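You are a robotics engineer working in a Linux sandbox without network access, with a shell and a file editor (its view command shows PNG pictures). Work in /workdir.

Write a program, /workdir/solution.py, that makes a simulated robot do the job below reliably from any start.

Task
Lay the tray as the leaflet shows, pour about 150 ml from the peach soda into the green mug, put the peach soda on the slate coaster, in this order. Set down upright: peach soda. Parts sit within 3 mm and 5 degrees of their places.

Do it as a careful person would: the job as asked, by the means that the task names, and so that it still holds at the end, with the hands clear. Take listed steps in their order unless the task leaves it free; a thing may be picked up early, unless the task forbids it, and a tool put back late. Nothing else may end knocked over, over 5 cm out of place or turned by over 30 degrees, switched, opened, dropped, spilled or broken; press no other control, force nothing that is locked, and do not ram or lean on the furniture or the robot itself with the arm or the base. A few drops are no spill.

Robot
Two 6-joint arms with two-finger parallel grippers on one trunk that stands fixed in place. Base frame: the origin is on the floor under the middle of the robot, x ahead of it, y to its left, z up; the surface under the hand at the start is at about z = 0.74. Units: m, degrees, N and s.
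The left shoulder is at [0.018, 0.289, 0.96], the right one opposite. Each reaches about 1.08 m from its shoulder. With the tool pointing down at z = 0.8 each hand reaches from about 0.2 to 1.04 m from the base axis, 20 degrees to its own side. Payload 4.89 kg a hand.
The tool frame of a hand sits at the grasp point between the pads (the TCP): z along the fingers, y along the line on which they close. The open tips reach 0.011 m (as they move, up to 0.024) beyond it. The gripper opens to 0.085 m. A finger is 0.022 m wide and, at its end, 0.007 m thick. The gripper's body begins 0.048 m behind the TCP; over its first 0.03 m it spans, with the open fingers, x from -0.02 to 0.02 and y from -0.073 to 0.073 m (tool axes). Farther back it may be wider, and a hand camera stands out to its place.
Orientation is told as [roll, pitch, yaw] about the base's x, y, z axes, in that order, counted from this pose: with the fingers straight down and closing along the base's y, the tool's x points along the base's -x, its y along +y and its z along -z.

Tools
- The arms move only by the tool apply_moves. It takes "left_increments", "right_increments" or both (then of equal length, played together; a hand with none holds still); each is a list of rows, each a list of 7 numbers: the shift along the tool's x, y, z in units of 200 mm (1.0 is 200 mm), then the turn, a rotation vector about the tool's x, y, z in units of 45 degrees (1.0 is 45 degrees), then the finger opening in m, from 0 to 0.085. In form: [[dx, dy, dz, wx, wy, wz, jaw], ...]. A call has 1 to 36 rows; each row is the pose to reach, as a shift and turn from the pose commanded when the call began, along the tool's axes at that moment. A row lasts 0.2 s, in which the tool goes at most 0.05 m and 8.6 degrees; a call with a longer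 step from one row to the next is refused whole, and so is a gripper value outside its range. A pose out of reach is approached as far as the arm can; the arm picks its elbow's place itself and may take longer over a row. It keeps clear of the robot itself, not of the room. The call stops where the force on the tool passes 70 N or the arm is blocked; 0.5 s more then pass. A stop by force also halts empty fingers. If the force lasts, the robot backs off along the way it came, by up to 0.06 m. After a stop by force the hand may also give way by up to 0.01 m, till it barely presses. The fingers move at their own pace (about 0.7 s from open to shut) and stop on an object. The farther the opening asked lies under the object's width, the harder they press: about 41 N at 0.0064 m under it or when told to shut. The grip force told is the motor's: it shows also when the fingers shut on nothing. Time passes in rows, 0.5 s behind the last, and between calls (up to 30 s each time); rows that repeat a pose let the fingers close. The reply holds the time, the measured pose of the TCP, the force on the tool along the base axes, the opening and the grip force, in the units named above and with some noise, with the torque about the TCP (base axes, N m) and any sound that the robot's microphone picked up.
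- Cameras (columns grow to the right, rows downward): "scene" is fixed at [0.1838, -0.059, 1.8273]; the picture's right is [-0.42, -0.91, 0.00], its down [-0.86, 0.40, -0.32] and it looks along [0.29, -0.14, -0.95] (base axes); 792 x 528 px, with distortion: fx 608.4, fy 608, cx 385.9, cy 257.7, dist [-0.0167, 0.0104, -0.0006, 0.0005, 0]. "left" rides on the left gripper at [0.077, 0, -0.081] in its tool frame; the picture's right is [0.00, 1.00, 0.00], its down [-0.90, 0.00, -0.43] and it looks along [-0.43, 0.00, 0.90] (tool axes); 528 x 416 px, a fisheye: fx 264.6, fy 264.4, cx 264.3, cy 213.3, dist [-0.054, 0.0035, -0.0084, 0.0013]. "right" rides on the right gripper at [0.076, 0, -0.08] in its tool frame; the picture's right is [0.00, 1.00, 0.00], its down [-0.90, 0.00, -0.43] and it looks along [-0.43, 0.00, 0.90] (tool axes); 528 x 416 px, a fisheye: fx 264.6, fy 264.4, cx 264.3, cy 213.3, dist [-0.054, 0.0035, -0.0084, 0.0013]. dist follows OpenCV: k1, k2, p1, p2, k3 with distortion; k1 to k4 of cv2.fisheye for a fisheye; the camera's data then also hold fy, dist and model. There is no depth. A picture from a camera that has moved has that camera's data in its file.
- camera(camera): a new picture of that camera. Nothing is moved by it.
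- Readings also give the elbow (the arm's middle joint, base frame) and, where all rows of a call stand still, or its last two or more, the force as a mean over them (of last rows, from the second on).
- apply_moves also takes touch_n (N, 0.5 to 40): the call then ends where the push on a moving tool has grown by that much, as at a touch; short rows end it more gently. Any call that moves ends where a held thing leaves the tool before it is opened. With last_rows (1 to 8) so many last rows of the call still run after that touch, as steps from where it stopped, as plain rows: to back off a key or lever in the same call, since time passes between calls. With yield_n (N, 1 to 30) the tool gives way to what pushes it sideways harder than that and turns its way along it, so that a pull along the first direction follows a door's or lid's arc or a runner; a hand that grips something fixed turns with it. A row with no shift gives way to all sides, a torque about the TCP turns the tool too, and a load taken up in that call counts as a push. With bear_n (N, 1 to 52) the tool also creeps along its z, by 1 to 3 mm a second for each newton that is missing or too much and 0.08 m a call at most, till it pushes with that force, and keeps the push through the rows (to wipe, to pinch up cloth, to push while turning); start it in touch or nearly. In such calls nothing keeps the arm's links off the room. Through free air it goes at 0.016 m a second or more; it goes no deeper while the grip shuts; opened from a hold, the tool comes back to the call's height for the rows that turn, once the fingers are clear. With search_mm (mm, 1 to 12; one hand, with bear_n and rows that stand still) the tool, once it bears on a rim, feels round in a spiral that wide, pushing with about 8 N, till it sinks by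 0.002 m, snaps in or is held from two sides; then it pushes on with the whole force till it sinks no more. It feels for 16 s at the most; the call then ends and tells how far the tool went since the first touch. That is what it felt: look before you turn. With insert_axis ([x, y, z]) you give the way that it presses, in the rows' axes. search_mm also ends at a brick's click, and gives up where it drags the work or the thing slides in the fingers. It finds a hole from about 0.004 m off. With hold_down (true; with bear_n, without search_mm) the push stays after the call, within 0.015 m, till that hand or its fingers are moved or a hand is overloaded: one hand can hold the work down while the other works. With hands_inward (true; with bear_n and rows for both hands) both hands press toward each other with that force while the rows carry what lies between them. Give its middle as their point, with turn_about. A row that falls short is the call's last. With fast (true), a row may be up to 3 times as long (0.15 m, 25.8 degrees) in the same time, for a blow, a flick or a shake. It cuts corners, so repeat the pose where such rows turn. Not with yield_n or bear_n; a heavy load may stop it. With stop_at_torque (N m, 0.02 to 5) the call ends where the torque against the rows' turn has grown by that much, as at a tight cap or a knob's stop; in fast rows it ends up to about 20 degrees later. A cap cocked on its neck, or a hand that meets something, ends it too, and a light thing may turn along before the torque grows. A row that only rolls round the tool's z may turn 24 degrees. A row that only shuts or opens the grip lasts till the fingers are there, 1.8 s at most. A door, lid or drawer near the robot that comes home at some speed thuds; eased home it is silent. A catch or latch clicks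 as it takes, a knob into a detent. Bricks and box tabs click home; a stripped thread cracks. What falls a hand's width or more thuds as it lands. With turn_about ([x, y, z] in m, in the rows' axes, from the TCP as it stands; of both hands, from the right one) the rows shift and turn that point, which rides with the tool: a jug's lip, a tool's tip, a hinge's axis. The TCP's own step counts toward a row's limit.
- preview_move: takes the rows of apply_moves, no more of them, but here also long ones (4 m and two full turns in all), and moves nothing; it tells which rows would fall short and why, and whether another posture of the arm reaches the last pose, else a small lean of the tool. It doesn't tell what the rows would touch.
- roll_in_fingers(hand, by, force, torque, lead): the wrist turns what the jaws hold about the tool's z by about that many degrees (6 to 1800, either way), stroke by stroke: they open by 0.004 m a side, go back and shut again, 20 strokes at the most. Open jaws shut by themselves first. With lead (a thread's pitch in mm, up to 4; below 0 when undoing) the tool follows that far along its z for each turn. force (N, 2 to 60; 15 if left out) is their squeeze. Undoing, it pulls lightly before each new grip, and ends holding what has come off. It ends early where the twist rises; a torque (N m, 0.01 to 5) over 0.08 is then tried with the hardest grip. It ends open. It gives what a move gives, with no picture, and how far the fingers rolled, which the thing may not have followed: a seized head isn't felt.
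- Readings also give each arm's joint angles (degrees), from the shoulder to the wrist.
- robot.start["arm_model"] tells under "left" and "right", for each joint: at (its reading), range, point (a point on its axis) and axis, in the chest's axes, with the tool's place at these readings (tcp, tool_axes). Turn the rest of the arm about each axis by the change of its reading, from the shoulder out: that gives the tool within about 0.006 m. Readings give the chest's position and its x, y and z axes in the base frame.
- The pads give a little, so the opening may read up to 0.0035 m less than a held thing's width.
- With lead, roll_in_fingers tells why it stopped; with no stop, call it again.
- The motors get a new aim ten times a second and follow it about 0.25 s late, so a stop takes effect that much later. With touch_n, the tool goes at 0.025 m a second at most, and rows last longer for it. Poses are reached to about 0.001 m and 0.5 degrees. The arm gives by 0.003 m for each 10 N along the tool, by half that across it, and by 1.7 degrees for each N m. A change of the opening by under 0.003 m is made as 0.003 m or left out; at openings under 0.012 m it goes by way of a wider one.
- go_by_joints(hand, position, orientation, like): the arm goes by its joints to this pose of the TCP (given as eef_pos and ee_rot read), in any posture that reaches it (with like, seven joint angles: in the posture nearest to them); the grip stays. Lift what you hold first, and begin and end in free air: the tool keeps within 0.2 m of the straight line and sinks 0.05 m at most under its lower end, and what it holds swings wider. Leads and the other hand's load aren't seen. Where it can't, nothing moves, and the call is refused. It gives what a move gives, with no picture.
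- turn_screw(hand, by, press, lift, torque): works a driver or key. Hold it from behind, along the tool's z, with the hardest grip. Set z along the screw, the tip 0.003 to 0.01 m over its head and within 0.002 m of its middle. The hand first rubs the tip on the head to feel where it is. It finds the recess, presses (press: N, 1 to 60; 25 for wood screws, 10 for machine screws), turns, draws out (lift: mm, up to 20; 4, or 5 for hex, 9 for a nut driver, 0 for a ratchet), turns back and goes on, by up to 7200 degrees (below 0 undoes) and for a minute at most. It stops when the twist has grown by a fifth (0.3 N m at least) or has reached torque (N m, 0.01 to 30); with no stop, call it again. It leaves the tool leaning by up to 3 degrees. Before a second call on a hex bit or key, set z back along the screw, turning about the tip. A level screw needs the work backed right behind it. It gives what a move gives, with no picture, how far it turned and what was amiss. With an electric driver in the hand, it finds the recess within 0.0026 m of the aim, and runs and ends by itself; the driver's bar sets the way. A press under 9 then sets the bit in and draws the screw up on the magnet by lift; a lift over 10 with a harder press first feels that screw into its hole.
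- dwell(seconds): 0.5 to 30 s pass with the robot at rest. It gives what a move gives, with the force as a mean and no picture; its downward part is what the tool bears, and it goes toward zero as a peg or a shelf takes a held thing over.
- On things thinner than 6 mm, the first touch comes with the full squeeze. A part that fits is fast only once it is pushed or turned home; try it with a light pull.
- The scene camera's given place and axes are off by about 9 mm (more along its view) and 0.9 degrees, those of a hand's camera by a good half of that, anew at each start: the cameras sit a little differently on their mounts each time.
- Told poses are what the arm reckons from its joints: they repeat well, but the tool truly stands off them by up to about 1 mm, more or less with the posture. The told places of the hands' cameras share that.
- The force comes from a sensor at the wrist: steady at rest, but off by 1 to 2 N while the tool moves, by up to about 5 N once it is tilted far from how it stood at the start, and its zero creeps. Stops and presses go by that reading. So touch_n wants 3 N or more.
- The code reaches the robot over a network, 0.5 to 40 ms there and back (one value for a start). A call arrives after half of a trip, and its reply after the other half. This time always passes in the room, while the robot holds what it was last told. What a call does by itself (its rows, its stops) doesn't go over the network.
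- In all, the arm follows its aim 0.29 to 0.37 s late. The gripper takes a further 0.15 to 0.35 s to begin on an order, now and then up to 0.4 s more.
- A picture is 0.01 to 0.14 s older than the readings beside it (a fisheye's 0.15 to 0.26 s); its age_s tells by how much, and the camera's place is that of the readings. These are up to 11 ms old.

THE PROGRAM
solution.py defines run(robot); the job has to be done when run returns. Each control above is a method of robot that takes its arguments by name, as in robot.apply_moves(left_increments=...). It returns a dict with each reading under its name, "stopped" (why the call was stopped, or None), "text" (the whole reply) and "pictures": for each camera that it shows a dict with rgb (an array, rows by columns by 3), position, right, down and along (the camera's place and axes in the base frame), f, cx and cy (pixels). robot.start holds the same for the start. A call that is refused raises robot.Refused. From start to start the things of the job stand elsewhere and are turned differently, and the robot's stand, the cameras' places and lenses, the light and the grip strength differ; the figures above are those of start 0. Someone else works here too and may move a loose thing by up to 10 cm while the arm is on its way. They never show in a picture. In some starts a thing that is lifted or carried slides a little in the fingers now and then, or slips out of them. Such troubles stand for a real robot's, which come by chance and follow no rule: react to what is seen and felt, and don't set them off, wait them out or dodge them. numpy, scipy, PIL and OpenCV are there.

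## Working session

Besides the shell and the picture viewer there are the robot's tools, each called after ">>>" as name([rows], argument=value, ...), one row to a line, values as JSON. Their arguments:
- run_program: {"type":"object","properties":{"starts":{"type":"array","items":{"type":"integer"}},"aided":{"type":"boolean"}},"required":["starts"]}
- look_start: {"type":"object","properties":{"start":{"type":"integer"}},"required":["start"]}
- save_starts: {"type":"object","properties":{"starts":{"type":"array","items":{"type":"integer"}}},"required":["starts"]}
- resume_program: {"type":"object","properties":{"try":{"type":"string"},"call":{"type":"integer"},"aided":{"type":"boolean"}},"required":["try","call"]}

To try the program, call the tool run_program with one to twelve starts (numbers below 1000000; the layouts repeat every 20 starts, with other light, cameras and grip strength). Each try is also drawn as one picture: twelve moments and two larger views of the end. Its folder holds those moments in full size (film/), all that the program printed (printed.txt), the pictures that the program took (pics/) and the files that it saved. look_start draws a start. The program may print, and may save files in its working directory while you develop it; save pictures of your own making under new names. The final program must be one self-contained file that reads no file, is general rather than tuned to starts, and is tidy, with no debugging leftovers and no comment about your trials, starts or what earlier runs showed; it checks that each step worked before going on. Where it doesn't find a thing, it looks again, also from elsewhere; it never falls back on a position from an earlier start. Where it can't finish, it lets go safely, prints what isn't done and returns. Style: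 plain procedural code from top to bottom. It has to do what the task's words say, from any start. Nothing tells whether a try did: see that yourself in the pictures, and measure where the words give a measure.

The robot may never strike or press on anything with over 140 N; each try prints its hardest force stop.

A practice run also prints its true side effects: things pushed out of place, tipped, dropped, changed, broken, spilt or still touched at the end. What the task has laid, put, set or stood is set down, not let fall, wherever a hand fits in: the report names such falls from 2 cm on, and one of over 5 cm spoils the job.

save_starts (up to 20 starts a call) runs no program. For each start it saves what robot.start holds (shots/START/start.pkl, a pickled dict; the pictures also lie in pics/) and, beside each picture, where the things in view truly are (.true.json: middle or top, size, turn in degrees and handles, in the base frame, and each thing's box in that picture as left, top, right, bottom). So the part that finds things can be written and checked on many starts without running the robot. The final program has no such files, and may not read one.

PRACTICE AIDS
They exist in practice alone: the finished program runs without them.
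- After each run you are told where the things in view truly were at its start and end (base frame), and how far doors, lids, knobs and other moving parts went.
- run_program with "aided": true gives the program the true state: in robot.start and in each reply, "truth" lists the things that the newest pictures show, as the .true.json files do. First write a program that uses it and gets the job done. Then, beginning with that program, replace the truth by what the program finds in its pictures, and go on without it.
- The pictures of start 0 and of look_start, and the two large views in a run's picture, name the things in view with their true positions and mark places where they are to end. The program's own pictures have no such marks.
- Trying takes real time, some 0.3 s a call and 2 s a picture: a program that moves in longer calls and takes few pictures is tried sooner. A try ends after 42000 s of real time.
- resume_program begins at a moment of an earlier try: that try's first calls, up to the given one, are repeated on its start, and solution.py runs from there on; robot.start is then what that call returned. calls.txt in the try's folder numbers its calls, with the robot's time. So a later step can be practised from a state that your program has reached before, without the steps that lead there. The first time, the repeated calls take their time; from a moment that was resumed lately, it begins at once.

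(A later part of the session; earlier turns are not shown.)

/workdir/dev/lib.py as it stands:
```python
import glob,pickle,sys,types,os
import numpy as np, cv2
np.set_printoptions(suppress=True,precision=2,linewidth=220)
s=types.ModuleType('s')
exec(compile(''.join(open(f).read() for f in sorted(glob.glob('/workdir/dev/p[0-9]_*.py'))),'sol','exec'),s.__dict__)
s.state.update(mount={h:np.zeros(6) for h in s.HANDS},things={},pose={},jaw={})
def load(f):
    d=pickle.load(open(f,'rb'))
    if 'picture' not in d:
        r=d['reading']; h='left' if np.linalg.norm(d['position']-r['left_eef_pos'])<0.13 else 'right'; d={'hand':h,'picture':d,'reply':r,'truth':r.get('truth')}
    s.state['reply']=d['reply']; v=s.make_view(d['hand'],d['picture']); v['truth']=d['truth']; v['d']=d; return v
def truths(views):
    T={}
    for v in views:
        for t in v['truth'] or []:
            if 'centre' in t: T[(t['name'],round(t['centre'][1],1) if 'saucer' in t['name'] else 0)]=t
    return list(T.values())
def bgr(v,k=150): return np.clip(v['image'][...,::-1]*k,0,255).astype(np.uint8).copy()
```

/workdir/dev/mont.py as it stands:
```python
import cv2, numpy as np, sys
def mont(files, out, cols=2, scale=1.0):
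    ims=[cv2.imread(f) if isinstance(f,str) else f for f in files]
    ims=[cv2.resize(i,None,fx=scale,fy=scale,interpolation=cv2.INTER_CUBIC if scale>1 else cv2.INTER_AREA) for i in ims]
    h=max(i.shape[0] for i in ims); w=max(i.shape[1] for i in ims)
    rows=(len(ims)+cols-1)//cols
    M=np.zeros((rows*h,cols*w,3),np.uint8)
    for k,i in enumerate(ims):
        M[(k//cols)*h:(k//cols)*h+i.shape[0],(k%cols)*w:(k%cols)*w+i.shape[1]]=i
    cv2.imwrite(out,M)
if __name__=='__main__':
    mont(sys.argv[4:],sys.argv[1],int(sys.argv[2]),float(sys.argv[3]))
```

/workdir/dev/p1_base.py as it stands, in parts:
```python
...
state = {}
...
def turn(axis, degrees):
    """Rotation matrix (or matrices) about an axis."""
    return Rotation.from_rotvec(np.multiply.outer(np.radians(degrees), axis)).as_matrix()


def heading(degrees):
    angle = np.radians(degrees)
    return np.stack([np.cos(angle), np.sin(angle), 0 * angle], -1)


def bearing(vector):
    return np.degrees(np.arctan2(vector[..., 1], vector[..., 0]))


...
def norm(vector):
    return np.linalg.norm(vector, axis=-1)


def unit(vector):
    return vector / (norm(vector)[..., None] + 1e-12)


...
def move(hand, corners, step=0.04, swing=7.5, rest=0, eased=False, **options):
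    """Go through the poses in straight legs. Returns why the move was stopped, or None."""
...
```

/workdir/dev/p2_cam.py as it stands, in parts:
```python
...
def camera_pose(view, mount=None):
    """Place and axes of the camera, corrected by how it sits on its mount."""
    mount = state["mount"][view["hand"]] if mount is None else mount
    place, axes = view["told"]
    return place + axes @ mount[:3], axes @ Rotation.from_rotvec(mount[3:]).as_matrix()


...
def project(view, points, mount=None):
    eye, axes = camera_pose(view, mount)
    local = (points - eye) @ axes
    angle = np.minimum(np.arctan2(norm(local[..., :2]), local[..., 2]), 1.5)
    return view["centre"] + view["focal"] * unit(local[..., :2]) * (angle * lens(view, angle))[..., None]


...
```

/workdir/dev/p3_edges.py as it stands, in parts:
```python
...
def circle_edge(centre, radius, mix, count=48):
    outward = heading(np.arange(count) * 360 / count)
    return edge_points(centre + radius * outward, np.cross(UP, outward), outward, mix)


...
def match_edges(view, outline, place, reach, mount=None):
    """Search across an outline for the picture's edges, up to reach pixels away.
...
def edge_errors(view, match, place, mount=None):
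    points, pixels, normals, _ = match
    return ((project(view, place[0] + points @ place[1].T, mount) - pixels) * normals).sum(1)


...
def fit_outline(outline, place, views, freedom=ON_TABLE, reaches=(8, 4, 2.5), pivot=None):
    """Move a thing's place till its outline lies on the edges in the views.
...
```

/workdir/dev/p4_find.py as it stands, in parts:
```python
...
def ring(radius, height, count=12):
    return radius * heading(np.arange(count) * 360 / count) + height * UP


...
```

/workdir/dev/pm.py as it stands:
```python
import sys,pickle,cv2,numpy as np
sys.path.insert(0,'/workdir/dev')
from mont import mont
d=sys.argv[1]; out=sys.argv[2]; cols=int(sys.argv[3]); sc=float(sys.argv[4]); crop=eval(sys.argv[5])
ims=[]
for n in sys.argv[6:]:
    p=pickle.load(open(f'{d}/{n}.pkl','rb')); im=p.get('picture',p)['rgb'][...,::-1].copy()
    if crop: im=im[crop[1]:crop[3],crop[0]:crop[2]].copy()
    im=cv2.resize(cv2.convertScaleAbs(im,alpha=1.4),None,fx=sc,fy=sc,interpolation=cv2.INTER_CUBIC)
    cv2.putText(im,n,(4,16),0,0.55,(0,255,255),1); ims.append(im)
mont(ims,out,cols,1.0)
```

>>> resume_program(try="007_start0", call=133, aided=true)

```text
start 0: the program ran to its end; ended at 396 s after 110 calls; force stops 0; side effects: none; picture: runs/008_start0/film.png
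truly, at the start (base frame, m): cork saucer middle [0.383, -0.147, 0.748], turned 12.0 degrees; cork saucer middle [0.43, -0.349, 0.748], turned -68.0 degrees; green mug middle [0.414, 0.201, 0.784], turned 110.0 degrees; lime slice middle [0.415, 0.323, 0.78], turned 10.0 degrees; olive pot middle [0.54, -0.302, 0.765], turned 19.0 degrees; olive pot lid middle [0.404, -0.49, 0.756], turned 7.0 degrees; steel straw middle [0.547, 0.196, 0.826], turned -102.0 degrees; stirrer middle [0.567, 0.294, 0.816], turned -102.0 degrees; olive pick middle [0.557, 0.245, 0.792], turned -102.0 degrees; peach soda middle [0.587, -0.585, 0.847], turned -112.0 degrees; slate coaster top [0.573, -0.442, 0.748], turned 87.0 degrees; slate coaster middle [0.573, -0.442, 0.744], turned 87.0 degrees; straw block middle [0.557, 0.245, 0.758], turned -102.0 degrees; bottle cap middle [0.478, -0.564, 0.748], turned 154.0 degrees; drinks tray middle [0.54, -0.05, 0.76], turned -90.0 degrees; garnish dish middle [0.45, 0.329, 0.76], turned -80.0 degrees
truly, at the end (base frame, m): cork saucer middle [0.523, 0.022, 0.757], turned 12.0 degrees; cork saucer middle [0.523, -0.122, 0.757], turned -68.0 degrees; green mug middle [0.523, 0.04, 0.797], turned 90.0 degrees; lime slice middle [0.558, 0.022, 0.841], turned 0.0 degrees; olive pot middle [0.524, -0.122, 0.778], turned 19.0 degrees; olive pot lid middle [0.524, -0.123, 0.811], turned 7.0 degrees; steel straw middle [0.601, 0.081, 0.835], turned -90.0 degrees; stirrer middle [0.603, -0.047, 0.826], turned -90.0 degrees; olive pick middle [0.601, -0.18, 0.801], turned -89.0 degrees; peach soda middle [0.573, -0.442, 0.855], turned -98.0 degrees; slate coaster top [0.573, -0.442, 0.748], turned 87.0 degrees; slate coaster middle [0.573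, -0.442, 0.744], turned 87.0 degrees; bottle cap middle [0.478, -0.564, 0.748], turned 154.0 degrees; straw block middle [0.556, 0.245, 0.758], turned -102.0 degrees; drinks tray middle [0.54, -0.05, 0.76], turned -90.0 degrees; garnish dish middle [0.45, 0.329, 0.76], turned -80.0 degrees
, -0.46, -4.46] [0.07, 0.07, -0.04] 0.0592
{'name': 'peach soda', 'centre': [0.424, -0.051, 0.867], 'size': [0.064, 0.064, 0.214], 'yaw': -51.0, 'tilt': 81, 'foot_top_z': [0.816, 0.919]} {'name': 'green mug', 'centre': [0.523, 0.04, 0.797], 'size': [0.109, 0.074, 0.088], 'yaw': 90.0, 'tilt': 0, 'foot_top_z': [0.753, 0.841]}
th84 346.5 [0.79, -0.37, -3.73] [0.07, 0.06, -0.04] 0.0592
   348.0 [0.81, -0.37, -3.63] [0.13, 0.04, -0.05] 0.0592
   349.5 [0.82, -0.35, -3.55] [0.06, 0.06, -0.04] 0.0592
{'name': 'peach soda', 'centre': [0.424, -0.052, 0.872], 'size': [0.064, 0.064, 0.214], 'yaw': -51.0, 'tilt': 84, 'foot_top_z': [0.825, 0.92]} {'name': 'green mug', 'centre': [0.523, 0.04, 0.797], 'size': [0.109, 0.074, 0.088], 'yaw': 90.0, 'tilt': 0, 'foot_top_z': [0.753, 0.841]}
th86 352.3 [0.54, -0.21, -3.4] [0.03, 0.03, -0.03] 0.0592
   353.8 [0.56, -0.29, -3.26] [0.03, 0.03, -0.03] 0.0592
   355.3 [0.53, -0.27, -3.19] [0.02, 0.04, -0.03] 0.0592
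{'name': 'peach soda', 'centre': [0.424, -0.051, 0.876], 'size': [0.064, 0.064, 0.214], 'yaw': -50.0, 'tilt': 86, 'foot_top_z': [0.832, 0.92]} {'name': 'green mug', 'centre': [0.523, 0.04, 0.797], 'size': [0.109, 0.074, 0.088], 'yaw': 90.0, 'tilt': 0, 'foot_top_z': [0.753, 0.841]}
t: 355.3
left_eef_pos: [0.5733, 0.1918, 0.9815]
left_ee_rot: [-0.2, 0.0, -0.1]
left_ft_force: [0.6, 1.0, -0.2]
left_mean force: [0.49, 1.13, -0.08]
left_moment: [-0.16, 0.07, 0.02]
left_opening: 0.0853
left_grip_force: 0.0
left_joint angles: [10.1, 11.4, 0.0, 101.6, 113.1, 89.8, 10.0]
left_elbow: [0.1419, 0.3978, 1.3769]
right_eef_pos: [0.4153, -0.0585, 0.8787]
right_ee_rot: [0.4, 21.0, 40.4]
right_ft_force: [0.5, -0.3, -3.1]
right_mean force: [0.53, -0.27, -3.19]
right_moment: [0.02, 0.04, -0.03]
right_opening: 0.0592
right_grip_force: 12.1
right_joint angles: [31.5, 21.6, 0.0, 101.6, 102.3, 92.7, -8.3]
right_elbow: [0.1902, -0.3321, 1.355]
chest position: [-0.0001, -0.0001, 0.9598]
chest axes: [[1.0, 0.0, 0.0], [0.0, 1.0, 0.0], [0.0, 0.0, 1.0]]
back45 361.9 [0.27, 1.02, -1.81] [-0.16, 0.05, -0.08] 0.0592
back0 368.6 [0.75, 2.1, -0.07] [-0.44, 0.36, -0.21] 0.0592
before down 378.6 [0.4, 2.4, 1.35] [-0.2, 0.55, -0.37] 0.0592
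touch t 380.9 [ 0.5692 -0.4422  0.8435] [  0.  -65.   -0.4] F [0.7 1.7 1.7] open 0.0592 grip 12.5 stop stopped in row 9 (right hand): the force on the tool changed by as much as was asked; the commanded pose now lies on the row's line, as far along as the tool got []
empty 385.3 [0.58, 1.9, 4.66] [-0.16, 0.58, -0.29] 0.0848
```

```bash
cd /workdir; sed -e "s/{'name': 'green mug.*//; s/'size': \[[^]]*\], //; s/stop stopped in row.*got/STOP/; s/stop None \[\]//; s/'name': //; s/'foot_top_z'/z/" runs/008_start0/printed.txt | head -70
```

```text
pre t 232.9 [ 0.4955 -0.5607  0.8885] [ -0.1 -64.8 -14.9] F [-0.1  1.7  4.2] open 0.0853 grip 0.1 
empty 237.7 [-1.07, 2.23, 4.28] [-0.05, 0.46, -0.32] 0.0853
shut t 240.2 [ 0.5836 -0.5839  0.8353] [ -0.1 -64.8 -14.9] F [-1.2  2.   4.1] open 0.0592 grip 13.3 
full 244.3 [-0.44, 2.21, 0.34] [-0.03, 0.51, -0.34] 0.0592
{'peach soda', 'centre': [0.586, -0.586, 0.876], 'yaw': -112.0, 'tilt': 0, z: [0.769, 0.984]}
there t 253.8 [ 0.4738 -0.0112  0.9658] [  0.7 -65.1  39.2] F [ 0.3  1.9 -1.5] open 0.0592 grip 13.1 
there 256.3 [0.33, 1.79, -1.48] [-0.38, 0.35, -0.19] 0.0592
th20 263.1 [-0.31, 1.15, -2.0] [-0.29, 0.15, -0.17] 0.0592
   264.6 [-0.28, 1.16, -1.98] [-0.31, 0.15, -0.16] 0.0592
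   266.1 [-0.26, 1.13, -1.95] [-0.27, 0.19, -0.13] 0.0592
th35 269.7 [0.7, 0.95, -2.76] [-0.17, 0.17, -0.06] 0.0592
   271.2 [0.71, 0.93, -2.76] [-0.17, 0.17, -0.06] 0.0592
   272.7 [0.69, 0.92, -2.76] [-0.18, 0.16, -0.06] 0.0592
th45 276.1 [0.33, 0.78, -2.2] [-0.12, 0.12, -0.03] 0.0592
   277.6 [0.36, 0.81, -2.2] [-0.15, 0.11, -0.05] 0.0592
   279.1 [0.38, 0.8, -2.21] [-0.18, 0.12, -0.05] 0.0592
th50 282.0 [0.47, 1.32, -2.92] [-0.18, 0.08, -0.04] 0.0592
   283.5 [0.43, 1.28, -2.94] [-0.17, 0.08, -0.03] 0.0592
   285.1 [0.42, 1.26, -2.95] [-0.15, 0.08, -0.03] 0.0592
{'peach soda', 'centre': [0.438, -0.04, 0.886], 'yaw': -55.0, 'tilt': 50, z: [0.79, 0.983]} 
th55 288.0 [0.59, -0.05, -3.31] [0.0, 0.04, -0.03] 0.0592
   289.5 [0.62, -0.03, -3.3] [0.01, 0.03, -0.02] 0.0592
   291.0 [0.61, -0.03, -3.3] [0.02, 0.04, -0.02] 0.0592
{'peach soda', 'centre': [0.435, -0.043, 0.879], 'yaw': -54.0, 'tilt': 54, z: [0.787, 0.97]} 
th60 294.0 [0.81, 0.12, -3.98] [0.02, 0.09, -0.01] 0.0592
   295.5 [0.81, 0.14, -3.93] [0.01, 0.07, 0.0] 0.0592
   297.0 [0.85, 0.09, -3.93] [0.0, 0.09, 0.0] 0.0592
{'peach soda', 'centre': [0.43, -0.046, 0.873], 'yaw': -53.0, 'tilt': 60, z: [0.788, 0.958]} 
th64 300.0 [-0.07, 0.52, -3.4] [-0.06, -0.06, -0.02] 0.0592
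   301.5 [-0.1, 0.57, -3.4] [-0.06, -0.05, -0.01] 0.0592
   303.0 [-0.1, 0.53, -3.38] [-0.01, -0.04, -0.01] 0.0592
{'peach soda', 'centre': [0.43, -0.048, 0.864], 'yaw': -53.0, 'tilt': 64, z: [0.785, 0.944]} 
th68 306.0 [0.71, -0.2, -3.94] [0.05, 0.05, 0.01] 0.0592
   307.5 [0.71, -0.21, -3.94] [0.08, 0.04, 0.01] 0.0592
   309.0 [0.69, -0.18, -3.93] [0.08, 0.06, 0.01] 0.0592
{'peach soda', 'centre': [0.427, -0.049, 0.857], 'yaw': -53.0, 'tilt': 67, z: [0.782, 0.931]} 
th71 311.8 [0.49, -0.17, -3.62] [0.07, 0.04, -0.01] 0.0592
   313.3 [0.5, -0.18, -3.62] [0.07, 0.02, -0.01] 0.0592
   314.8 [0.5, -0.18, -3.65] [0.09, 0.0, -0.01] 0.0592
{'peach soda', 'centre': [0.427, -0.05, 0.852], 'yaw': -52.0, 'tilt': 71, z: [0.783, 0.921]} 
th74 317.6 [0.25, -0.41, -4.83] [0.1, -0.01, -0.02] 0.0592
   319.1 [0.27, -0.45, -4.84] [0.1, 0.01, -0.03] 0.0592
   320.6 [0.3, -0.42, -4.83] [0.13, 0.0, -0.03] 0.0592
{'peach soda', 'centre': [0.425, -0.05, 0.853], 'yaw': -52.0, 'tilt': 73, z: [0.788, 0.919]} 
th76 323.4 [0.06, 0.16, -4.7] [-0.05, -0.05, 0.03] 0.0592
   324.9 [0.06, 0.16, -4.71] [-0.01, -0.03, 0.02] 0.0592
   326.4 [0.1, 0.17, -4.68] [-0.01, -0.01, 0.01] 0.0592
{'peach soda', 'centre': [0.425, -0.051, 0.857], 'yaw': -52.0, 'tilt': 76, z: [0.795, 0.918]} 
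th78 329.1 [0.28, 0.89, -4.75] [-0.11, 0.01, 0.01] 0.0592
   330.7 [0.31, 0.85, -4.73] [-0.08, -0.01, 0.01] 0.0592
   332.2 [0.32, 0.87, -4.75] [-0.11, 0.02, 0.01] 0.0592
{'peach soda', 'centre': [0.424, -0.051, 0.86], 'yaw': -52.0, 'tilt': 77, z: [0.801, 0.919]} 
th80 334.9 [0.3, -0.28, -4.6] [0.04, 0.01, -0.02] 0.0592
   336.4 [0.31, -0.29, -4.53] [0.06, 0.0, -0.02] 0.0592
   338.0 [0.32, -0.27, -4.48] [0.04, 0.0, -0.02] 0.0592
{'peach soda', 'centre': [0.425, -0.052, 0.865], 'yaw': -51.0, 'tilt': 80, z: [0.81, 0.919]} 
th82 340.7 [0.6, -0.46, -4.58] [0.08, 0.06, -0.05] 0.0592
   342.2 [0.59, -0.46, -4.51] [0.04, 0.03, -0.03] 0.0592
   343.7 [0.58, -0.46, -4.46] [0.07, 0.07, -0.04] 0.0592
{'peach soda', 'centre': [0.424, -0.051, 0.867], 'yaw': -51.0, 'tilt': 81, z: [0.816, 0.919]} 
th84 346.5 [0.79, -0.37, -3.73] [0.07, 0.06, -0.04] 0.0592
   348.0 [0.81, -0.37, -3.63] [0.13, 0.04, -0.05] 0.0592
   349.5 [0.82, -0.35, -3.55] [0.06, 0.06, -0.04] 0.0592
{'peach soda', 'centre': [0.424, -0.052, 0.872], 'yaw': -51.0, 'tilt': 84, z: [0.825, 0.92]} 
th86 352.3 [0.54, -0.21, -3.4] [0.03, 0.03, -0.03] 0.0592
   353.8 [0.56, -0.29, -3.26] [0.03, 0.03, -0.03] 0.0592
   355.3 [0.53, -0.27, -3.19] [0.02, 0.04, -0.03] 0.0592
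{'peach soda', 'centre': [0.424, -0.051, 0.876], 'yaw': -50.0, 'tilt': 86, z: [0.832, 0.92]} 
t: 355.3
left_eef_pos: [0.5733, 0.1918, 0.9815]
```

View /workdir/runs/008_start0/film.png

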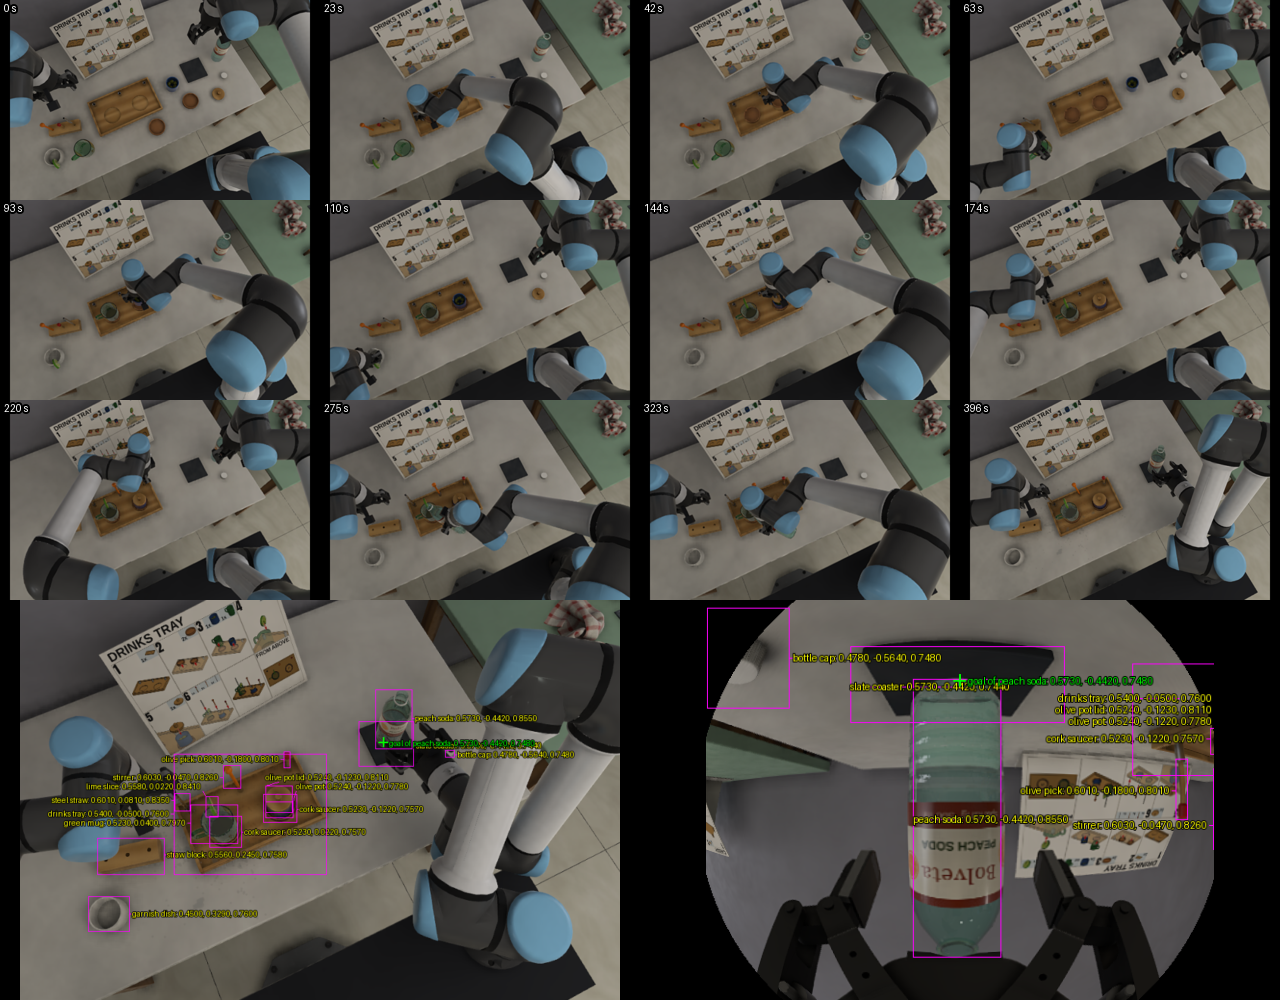

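```bash
cd /workdir; ls -l --time-style=full-iso runs/008_start0 | awk '{print $7,$9}' | cut -c1-8,19- | sort | tr '\n' ';'; echo; ls -l --time-style=full-iso runs/007_start0 | awk '{print $7,$9}' | cut -c1-8,19- | sort | sed -n '1,4p;$p' | tr '\n' ';'; ls -l --time-style=full-iso runs/008_start0/pics | awk '{print $7,$9}' | cut -c1-8,19- | grep png | tr '\n' ';'; cd dev; python3 pm.py ../runs/008_start0 a.png 3 0.85 "None" l0 l60 l80 l86 b_high b_lift m0 m1 m2
```

```text
 ;00:00:00 calls.txt;00:00:00 film.png;14:06:50 solution.py;14:11:50 b_high.pkl;14:11:52 b_pre.pkl;14:12:02 b_shut.pkl;14:12:11 b_lift.pkl;14:12:39 l0.pkl;14:13:21 l50.pkl;14:13:33 l55.pkl;14:13:44 l60.pkl;14:13:55 l64.pkl;14:14:08 l68.pkl;14:15:35 l71.pkl;14:17:32 l74.pkl;14:20:09 l76.pkl;14:23:28 l78.pkl;14:34:22 l80.pkl;14:46:51 l82.pkl;15:00:29 l84.pkl;15:13:43 l86.pkl;15:39:56 printed.txt;15:40:43 b_done.pkl;15:42:20 m0.pkl;15:45:08 m1.pkl;15:47:51 m2.pkl;15:47:51 pics;15:50:28 film;
 ;00:00:00 calls.txt;00:00:00 film.png;13:55:58 solution.py;14:01:26 film;00:00:00 166_right.png;00:00:00 168_right.png;00:00:00 172_right.png;00:00:00 176_right.png;00:00:00 182_left.png;00:00:00 200_left.png;00:00:00 206_left.png;00:00:00 211_left.png;00:00:00 216_left.png;00:00:00 222_left.png;00:00:00 227_left.png;00:00:00 232_left.png;00:00:00 238_left.png;00:00:00 243_left.png;00:00:00 248_left.png;00:00:00 254_left.png;00:00:00 259_left.png;00:00:00 264_left.png;00:00:00 277_right.png;00:00:00 279_left.png;00:00:00 281_left.png;00:00:00 283_left.png;
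```

View /workdir/dev/a.png

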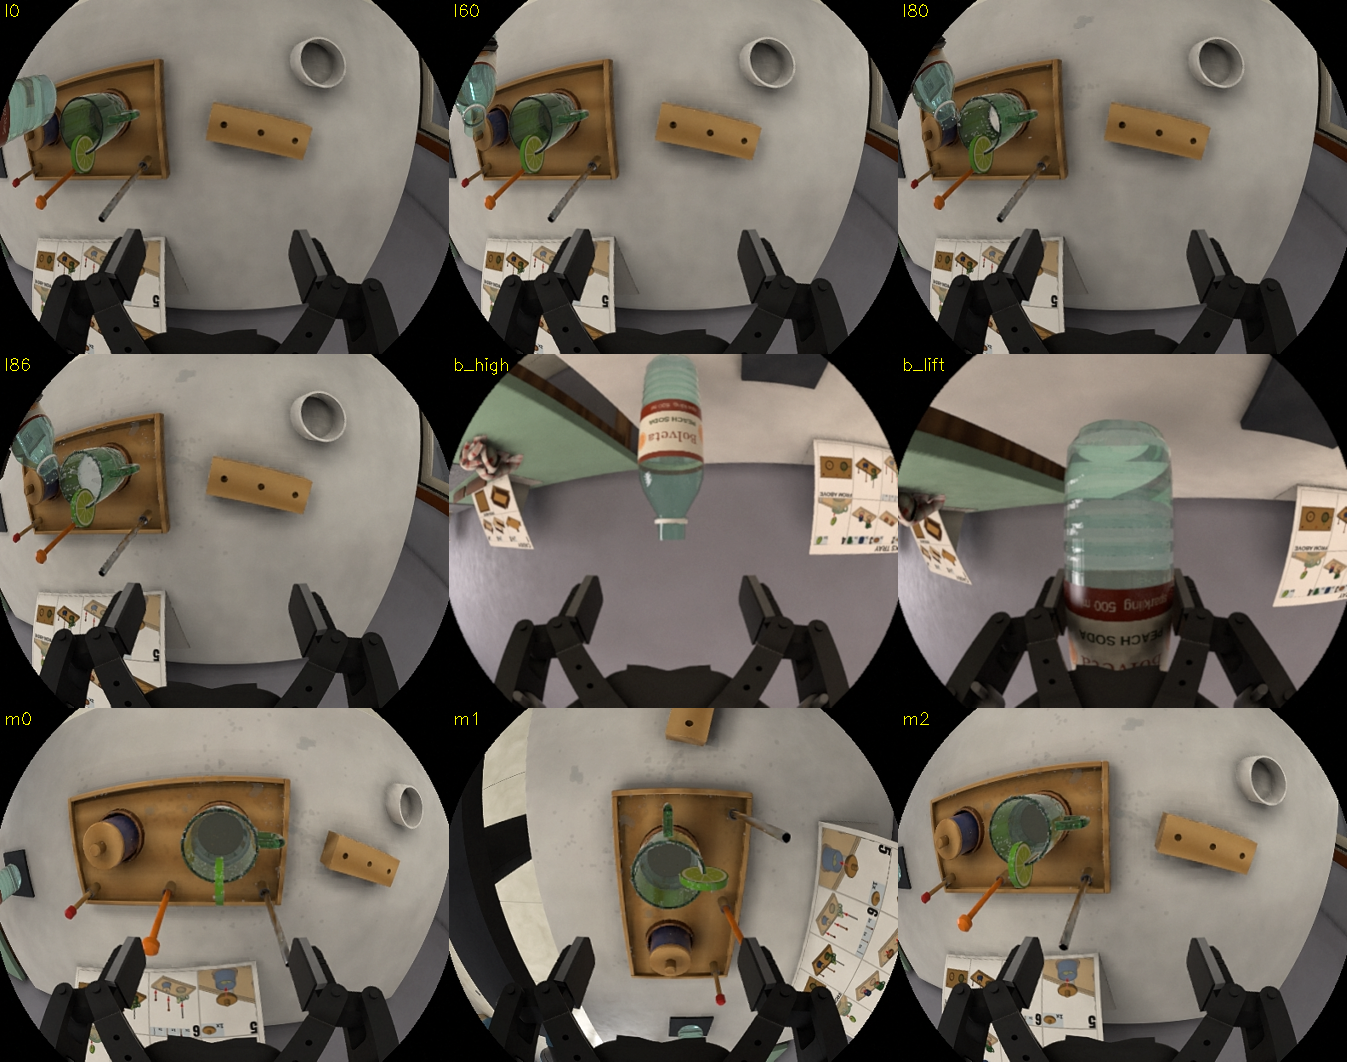

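```bash
cd /workdir/dev
python3 pm.py ../runs/008_start0 a.png 3 2.0 "(0,20,220,220)" l76 l78 l80 l82 l84 l86;  python3 pm.py ../runs/008_start0 b.png 2 2.2 "(130,20,430,260)" m0 m1; grep -v "^left\|^right\|^chest" ../runs/008_start0/printed.txt | tail -5 | cut -c1-150; nproc
```

```text
back45 361.9 [0.27, 1.02, -1.81] [-0.16, 0.05, -0.08] 0.0592
back0 368.6 [0.75, 2.1, -0.07] [-0.44, 0.36, -0.21] 0.0592
before down 378.6 [0.4, 2.4, 1.35] [-0.2, 0.55, -0.37] 0.0592
touch t 380.9 [ 0.5692 -0.4422  0.8435] [  0.  -65.   -0.4] F [0.7 1.7 1.7] open 0.0592 grip 12.5 stop stopped in row 9 (right hand): the force on the
empty 385.3 [0.58, 1.9, 4.66] [-0.16, 0.58, -0.29] 0.0848
2
```

View /workdir/dev/a.png

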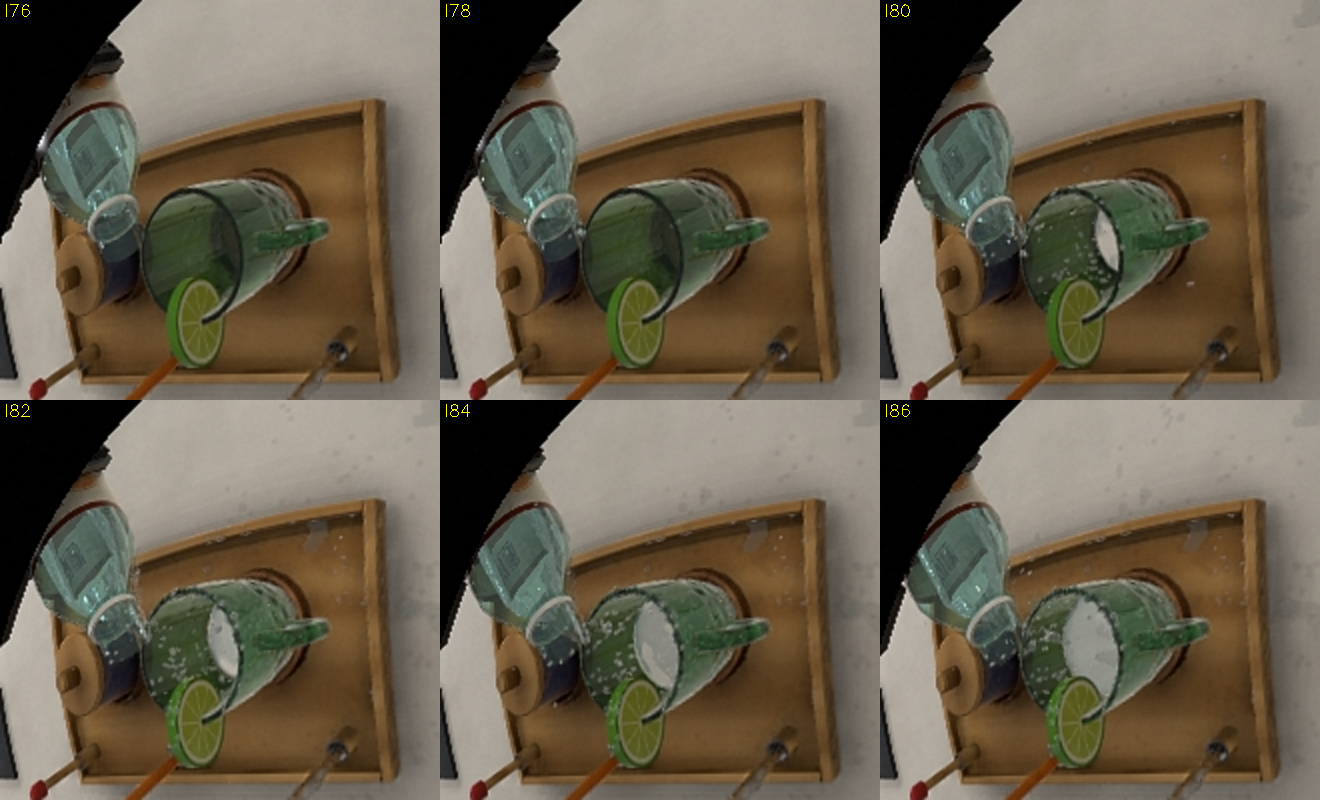

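View /workdir/dev/b.png

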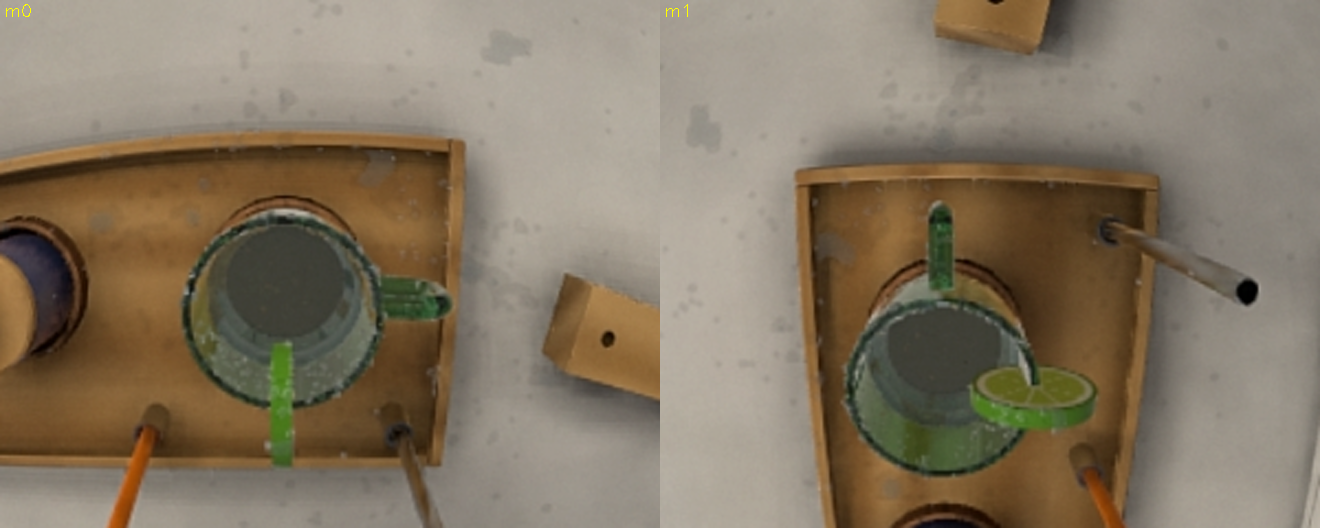

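```bash
cd /workdir/dev; cat > t_pour.py <<'EOF'
from lib import *
from mont import mont
c=pickle.load(open('cal0.pkl','rb')); print(type(c), [np.array(x)[:6]*1000 for x in (c if not isinstance(c,dict) else c.values())][:2])
c=list(c.values()) if isinstance(c,dict) else c
s.state['mount']={'left':np.array(c[0])[:6],'right':np.array(c[1])[:6]}
D='../runs/008_start0/'
V={n:load(D+n+'.pkl') for n in 'l76 l78 l80 l82 l84 l86 m0 m1 m2'.split()}
pl,q=s.fit_outline(s.mug_outline,(np.array([.523,.022,.753]),s.turn(s.UP,90)),[V[k] for k in('m0','m1','m2','l76')],np.diag([.02,.02,.02,0,0,.3]));print(pl[0]*1000,s.bearing(pl[1][:,0]),q)
def draw(v,curves,centre,half=60,k=5):
    u=s.project(v,centre).astype(int); x0,y0=max(u[0]-half,0),u[1]-half
    im=cv2.resize(cv2.convertScaleAbs(v['d']['picture']['rgb'][y0:y0+2*half,x0:x0+2*half,::-1],alpha=1.6),None,fx=k,fy=k,interpolation=cv2.INTER_CUBIC)
    for P,col in curves:
        for p in (s.project(v,P)-[x0,y0]+0.5)*k: cv2.circle(im,(int(p[0]),int(p[1])),1,col,-1)
    return im
m=pl[0]; lip=np.array([.507,.018,.871]); ims=[]
line=lambda p:p-np.outer(np.arange(0,0.031,0.01),s.UP)
for n in('l78','l82','l84'): ims.append(draw(V[n],[(line(lip),(0,0,255)),(line(lip-0.018*s.heading(40)),(255,0,255))],m+0.1*s.UP,44))
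for n,z in(('l86',0.05),('m1',0.05),('m2',0.05)): ims.append(draw(V[n],[(m+s.ring(0.0305,z,24),(0,0,255)),(m+s.ring(0.0297,z-0.01,24),(255,0,0))],m+0.06*s.UP,55,4))
mont(ims,'a.png',3)
EOF
python3 t_pour.py
```

```text
<class 'tuple'> [array([ 5.09, -4.95, -4.49,  0.6 ,  3.18,  0.97]), array([  2.89,  -1.79, -13.64,  -0.24,  -0.63,   3.03])]
[522.25  23.66 752.03] 89.65518500963518 0.734375
```

View /workdir/dev/a.png

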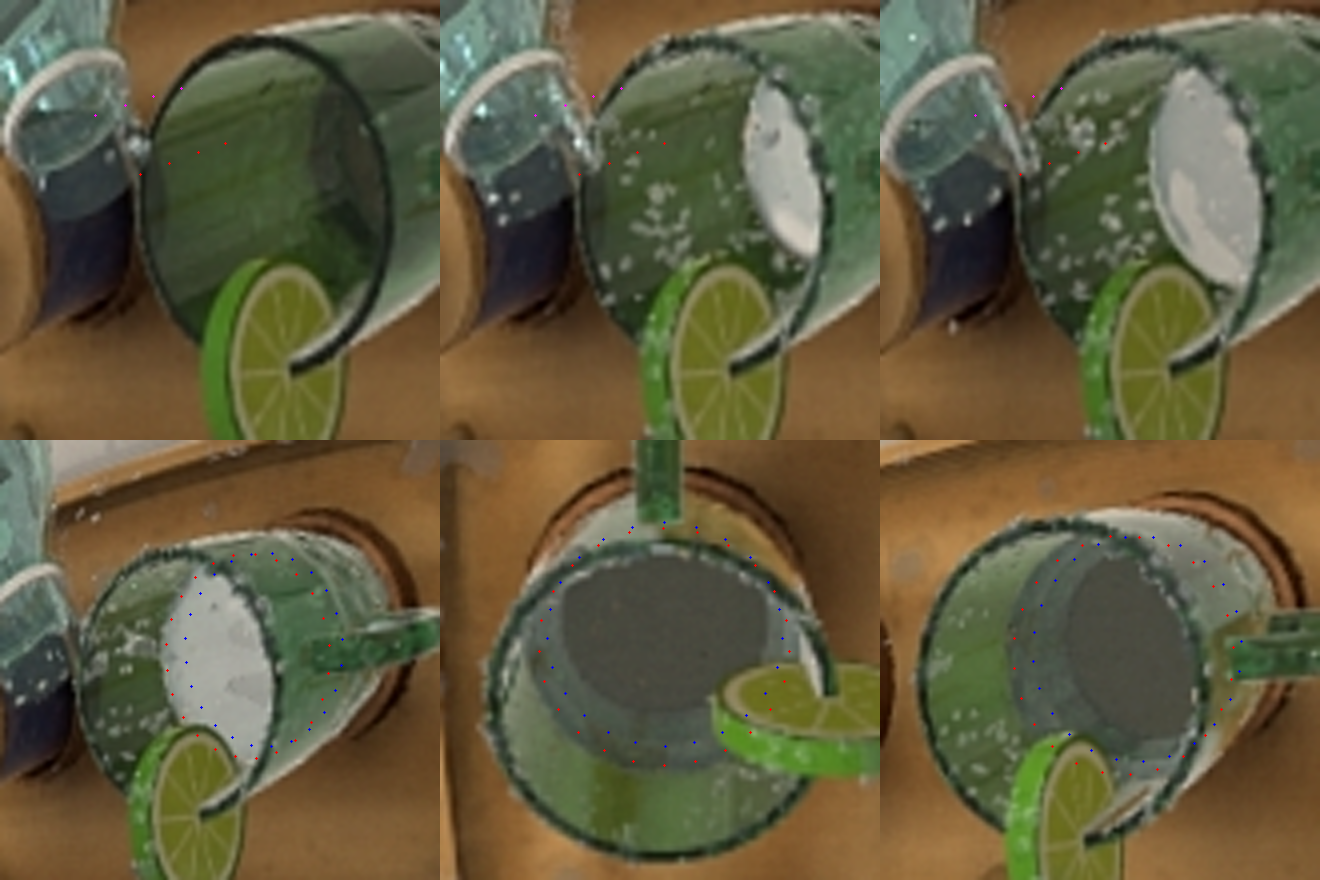

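```bash
cd /workdir/dev; cat >> lib.py <<'EOF'
def draw(v,curves,centre,half=60,k=5,gain=1.6):
    u=s.project(v,centre).astype(int); x0,y0=max(u[0]-half,0),max(u[1]-half,0)
    im=cv2.resize(cv2.convertScaleAbs(v['d']['picture']['rgb'][y0:y0+2*half,x0:x0+2*half,::-1],alpha=gain),None,fx=k,fy=k,interpolation=cv2.INTER_CUBIC)
    for P,col in curves:
        for p in (s.project(v,P)-[x0,y0]+0.5)*k: cv2.circle(im,(int(p[0]),int(p[1])),1+(k>3),col,-1)
    return im
def mount0():
    c=pickle.load(open('/workdir/dev/cal0.pkl','rb')); s.state['mount']={'left':np.array(c[0])[:6],'right':np.array(c[1])[:6]}
def outline_pts(v,outline,place): return place[0]+outline((s.camera_pose(v)[0]-place[0])@place[1])[:,0]@place[1].T
from mont import mont
EOF
cat > t_mug.py <<'EOF'
from lib import *
from scipy.optimize import least_squares
mount0()
V={n:load('../runs/008_start0/'+n+'.pkl') for n in 'l76 l78 l80 l82 l84 l86 m0 m1 m2'.split()}
V.update({n:load('../runs/007_start0/'+n+'.pkl') for n in 'lime_done lime_over lime_touch mug_done stirrer_over stirrer_touch straw_touch mug_hover mug_shut'.split()})
V.update({n:load('../runs/004_start0/'+n+'.pkl') for n in 'mug0 mug1 mug2 mug3 mug4'.split()})
m=np.array([.52225,.02366,.75203])
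def fitc(names,r,z,mix,fixr=None):
    x=np.array([r,z])
    for reach in(5,3,2):
        M=[s.match_edges(V[n],lambda e:s.circle_edge(x[1]*s.UP,x[0],mix,72),(m,np.eye(3)),reach) for n in names]
        def err(x):
            if fixr: x=[fixr(x[1]),x[1]]
            return np.concatenate([s.edge_errors(V[n],(s.unit(k[0]*[1,1,0])*x[0]+x[1]*s.UP,*k[1:]),(m,np.eye(3))) for n,k in zip(names,M)])
        x=least_squares(err,x,loss='cauchy',f_scale=0.4,x_scale=1e-3).x
    print(names,x*1000,np.mean(abs(err(x))<.7))
B=np.array([0,-2,2.5])
fitc(['m0','m1','m2'],.032,.053,B); fitc(['l86'],.032,.05,B); fitc(['l84'],.031,.035,B); fitc(['l82'],.03,.02,B)
fitc(['lime_done','lime_over','lime_touch','mug_done','stirrer_over'],.028,.006,-s.LIGHT)
fitc(['lime_done','lime_over','lime_touch','mug_done','stirrer_over','l76'],.0338,.088,s.LIGHT)
fitc(['lime_done','lime_over','lime_touch','mug_done','stirrer_over','l76'],.037,.088,-s.LIGHT)
m2=np.array([.414,.201,.74])-.0175*s.heading(110)+[-.001,.0013,0]
mont([draw(V[n],[],m2+.045*s.UP,100,2.2) for n in('mug1','mug2','mug3','mug4')]+[draw(V[n],[],m+.045*s.UP,100,2.2) for n in('lime_touch','mug_done')],'a.png',3)
EOF
python3 t_mug.py
```

```text
Traceback (most recent call last):
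  File "/workdir/dev/t_mug.py", line 6, in <module>
    V.update({n:load('../runs/004_start0/'+n+'.pkl') for n in 'mug0 mug1 mug2 mug3 mug4'.split()})
                ~~~~^^^^^^^^^^^^^^^^^^^^^^^^^^^^^^^^
  File "/workdir/dev/lib.py", line 10, in load
    r=d['reading']; h='left' if np.linalg.norm(d['position']-r['left_eef_pos'])<0.13 else 'right'; d={'hand':h,'picture':d,'reply':r,'truth':r.get('truth')}
                                                             ~^^^^^^^^^^^^^^^^
KeyError: 'left_eef_pos'
```

View /workdir/dev/a.png

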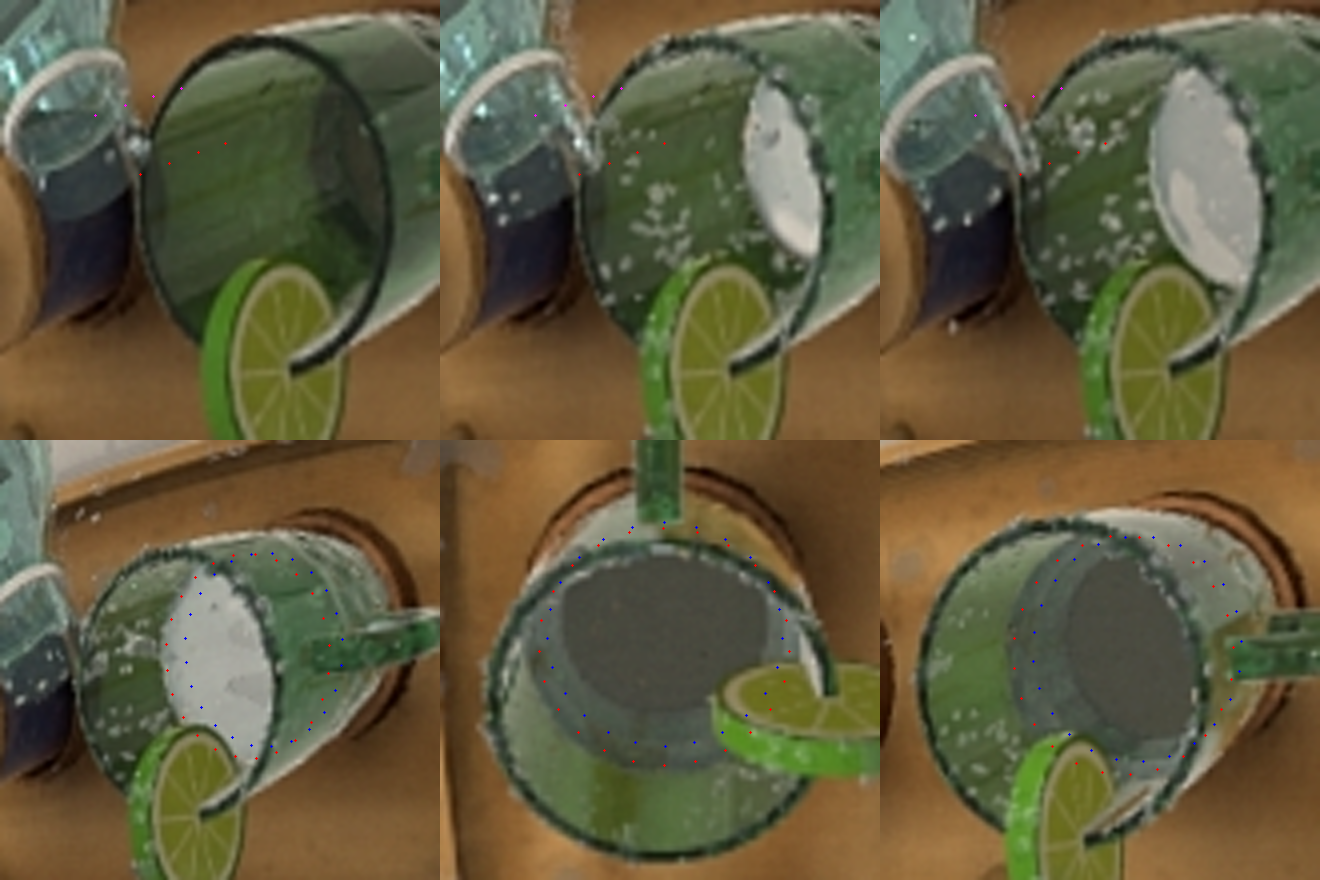

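```bash
cd /workdir/dev; python3 - <<'EOF'
import pickle
d=pickle.load(open('../runs/004_start0/mug0.pkl','rb')); print(d.keys(), d['reading'].keys())
d=pickle.load(open('../runs/007_start0/mug_done.pkl','rb')); print(d['picture'].keys(), d['picture']['age_s'])
s=open('lib.py').read()
s=s.replace("""r=d['reading']; h='left' if np.linalg.norm(d['position']-r['left_eef_pos'])<0.13 else 'right'; d=""","""r=dict(d['reading']); h='right' if any(k in f for k in('trayR','sau','pot','lid','bot')) else 'left'
        A=np.array([d['right'],d['down'],d['along']]).T@np.linalg.inv(np.array([[0,1,0],[-.9026,0,-.4305],[-.4305,0,.9026]]).T)
        r.update({h+'_eef_pos':d['position']-A@[.077,0,-.081],h+'_ee_rot':s.Rotation.from_matrix(A@s.FINGERS_DOWN).as_euler('xyz',degrees=True),h+'_opening':.085})
        d=""")
open('lib.py','w').write(s)
EOF
python3 t_mug.py
```

```text
dict_keys(['position', 'right', 'down', 'along', 'f', 'cx', 'cy', 'fy', 'dist', 'model', 'age_s', 'rgb', 'reading']) dict_keys(['stopped', 'text', 'taken', 'truth'])
dict_keys(['position', 'right', 'down', 'along', 'f', 'cx', 'cy', 'fy', 'dist', 'model', 'age_s', 'rgb']) 0.243
['m0', 'm1', 'm2'] [31.37 54.74] 0.48872180451127817
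['l86'] [37.21 43.02] 0.5818181818181818
['l84'] [31.96 38.32] 0.8947368421052632
['l82'] [34.7  16.68] 0.6607142857142857
['lime_done', 'lime_over', 'lime_touch', 'mug_done', 'stirrer_over'] [28.45 10.59] 0.772
['lime_done', 'lime_over', 'lime_touch', 'mug_done', 'stirrer_over', 'l76'] [33.92 88.48] 0.8534704370179949
['lime_done', 'lime_over', 'lime_touch', 'mug_done', 'stirrer_over', 'l76'] [36.92 88.33] 0.8308080808080808
```

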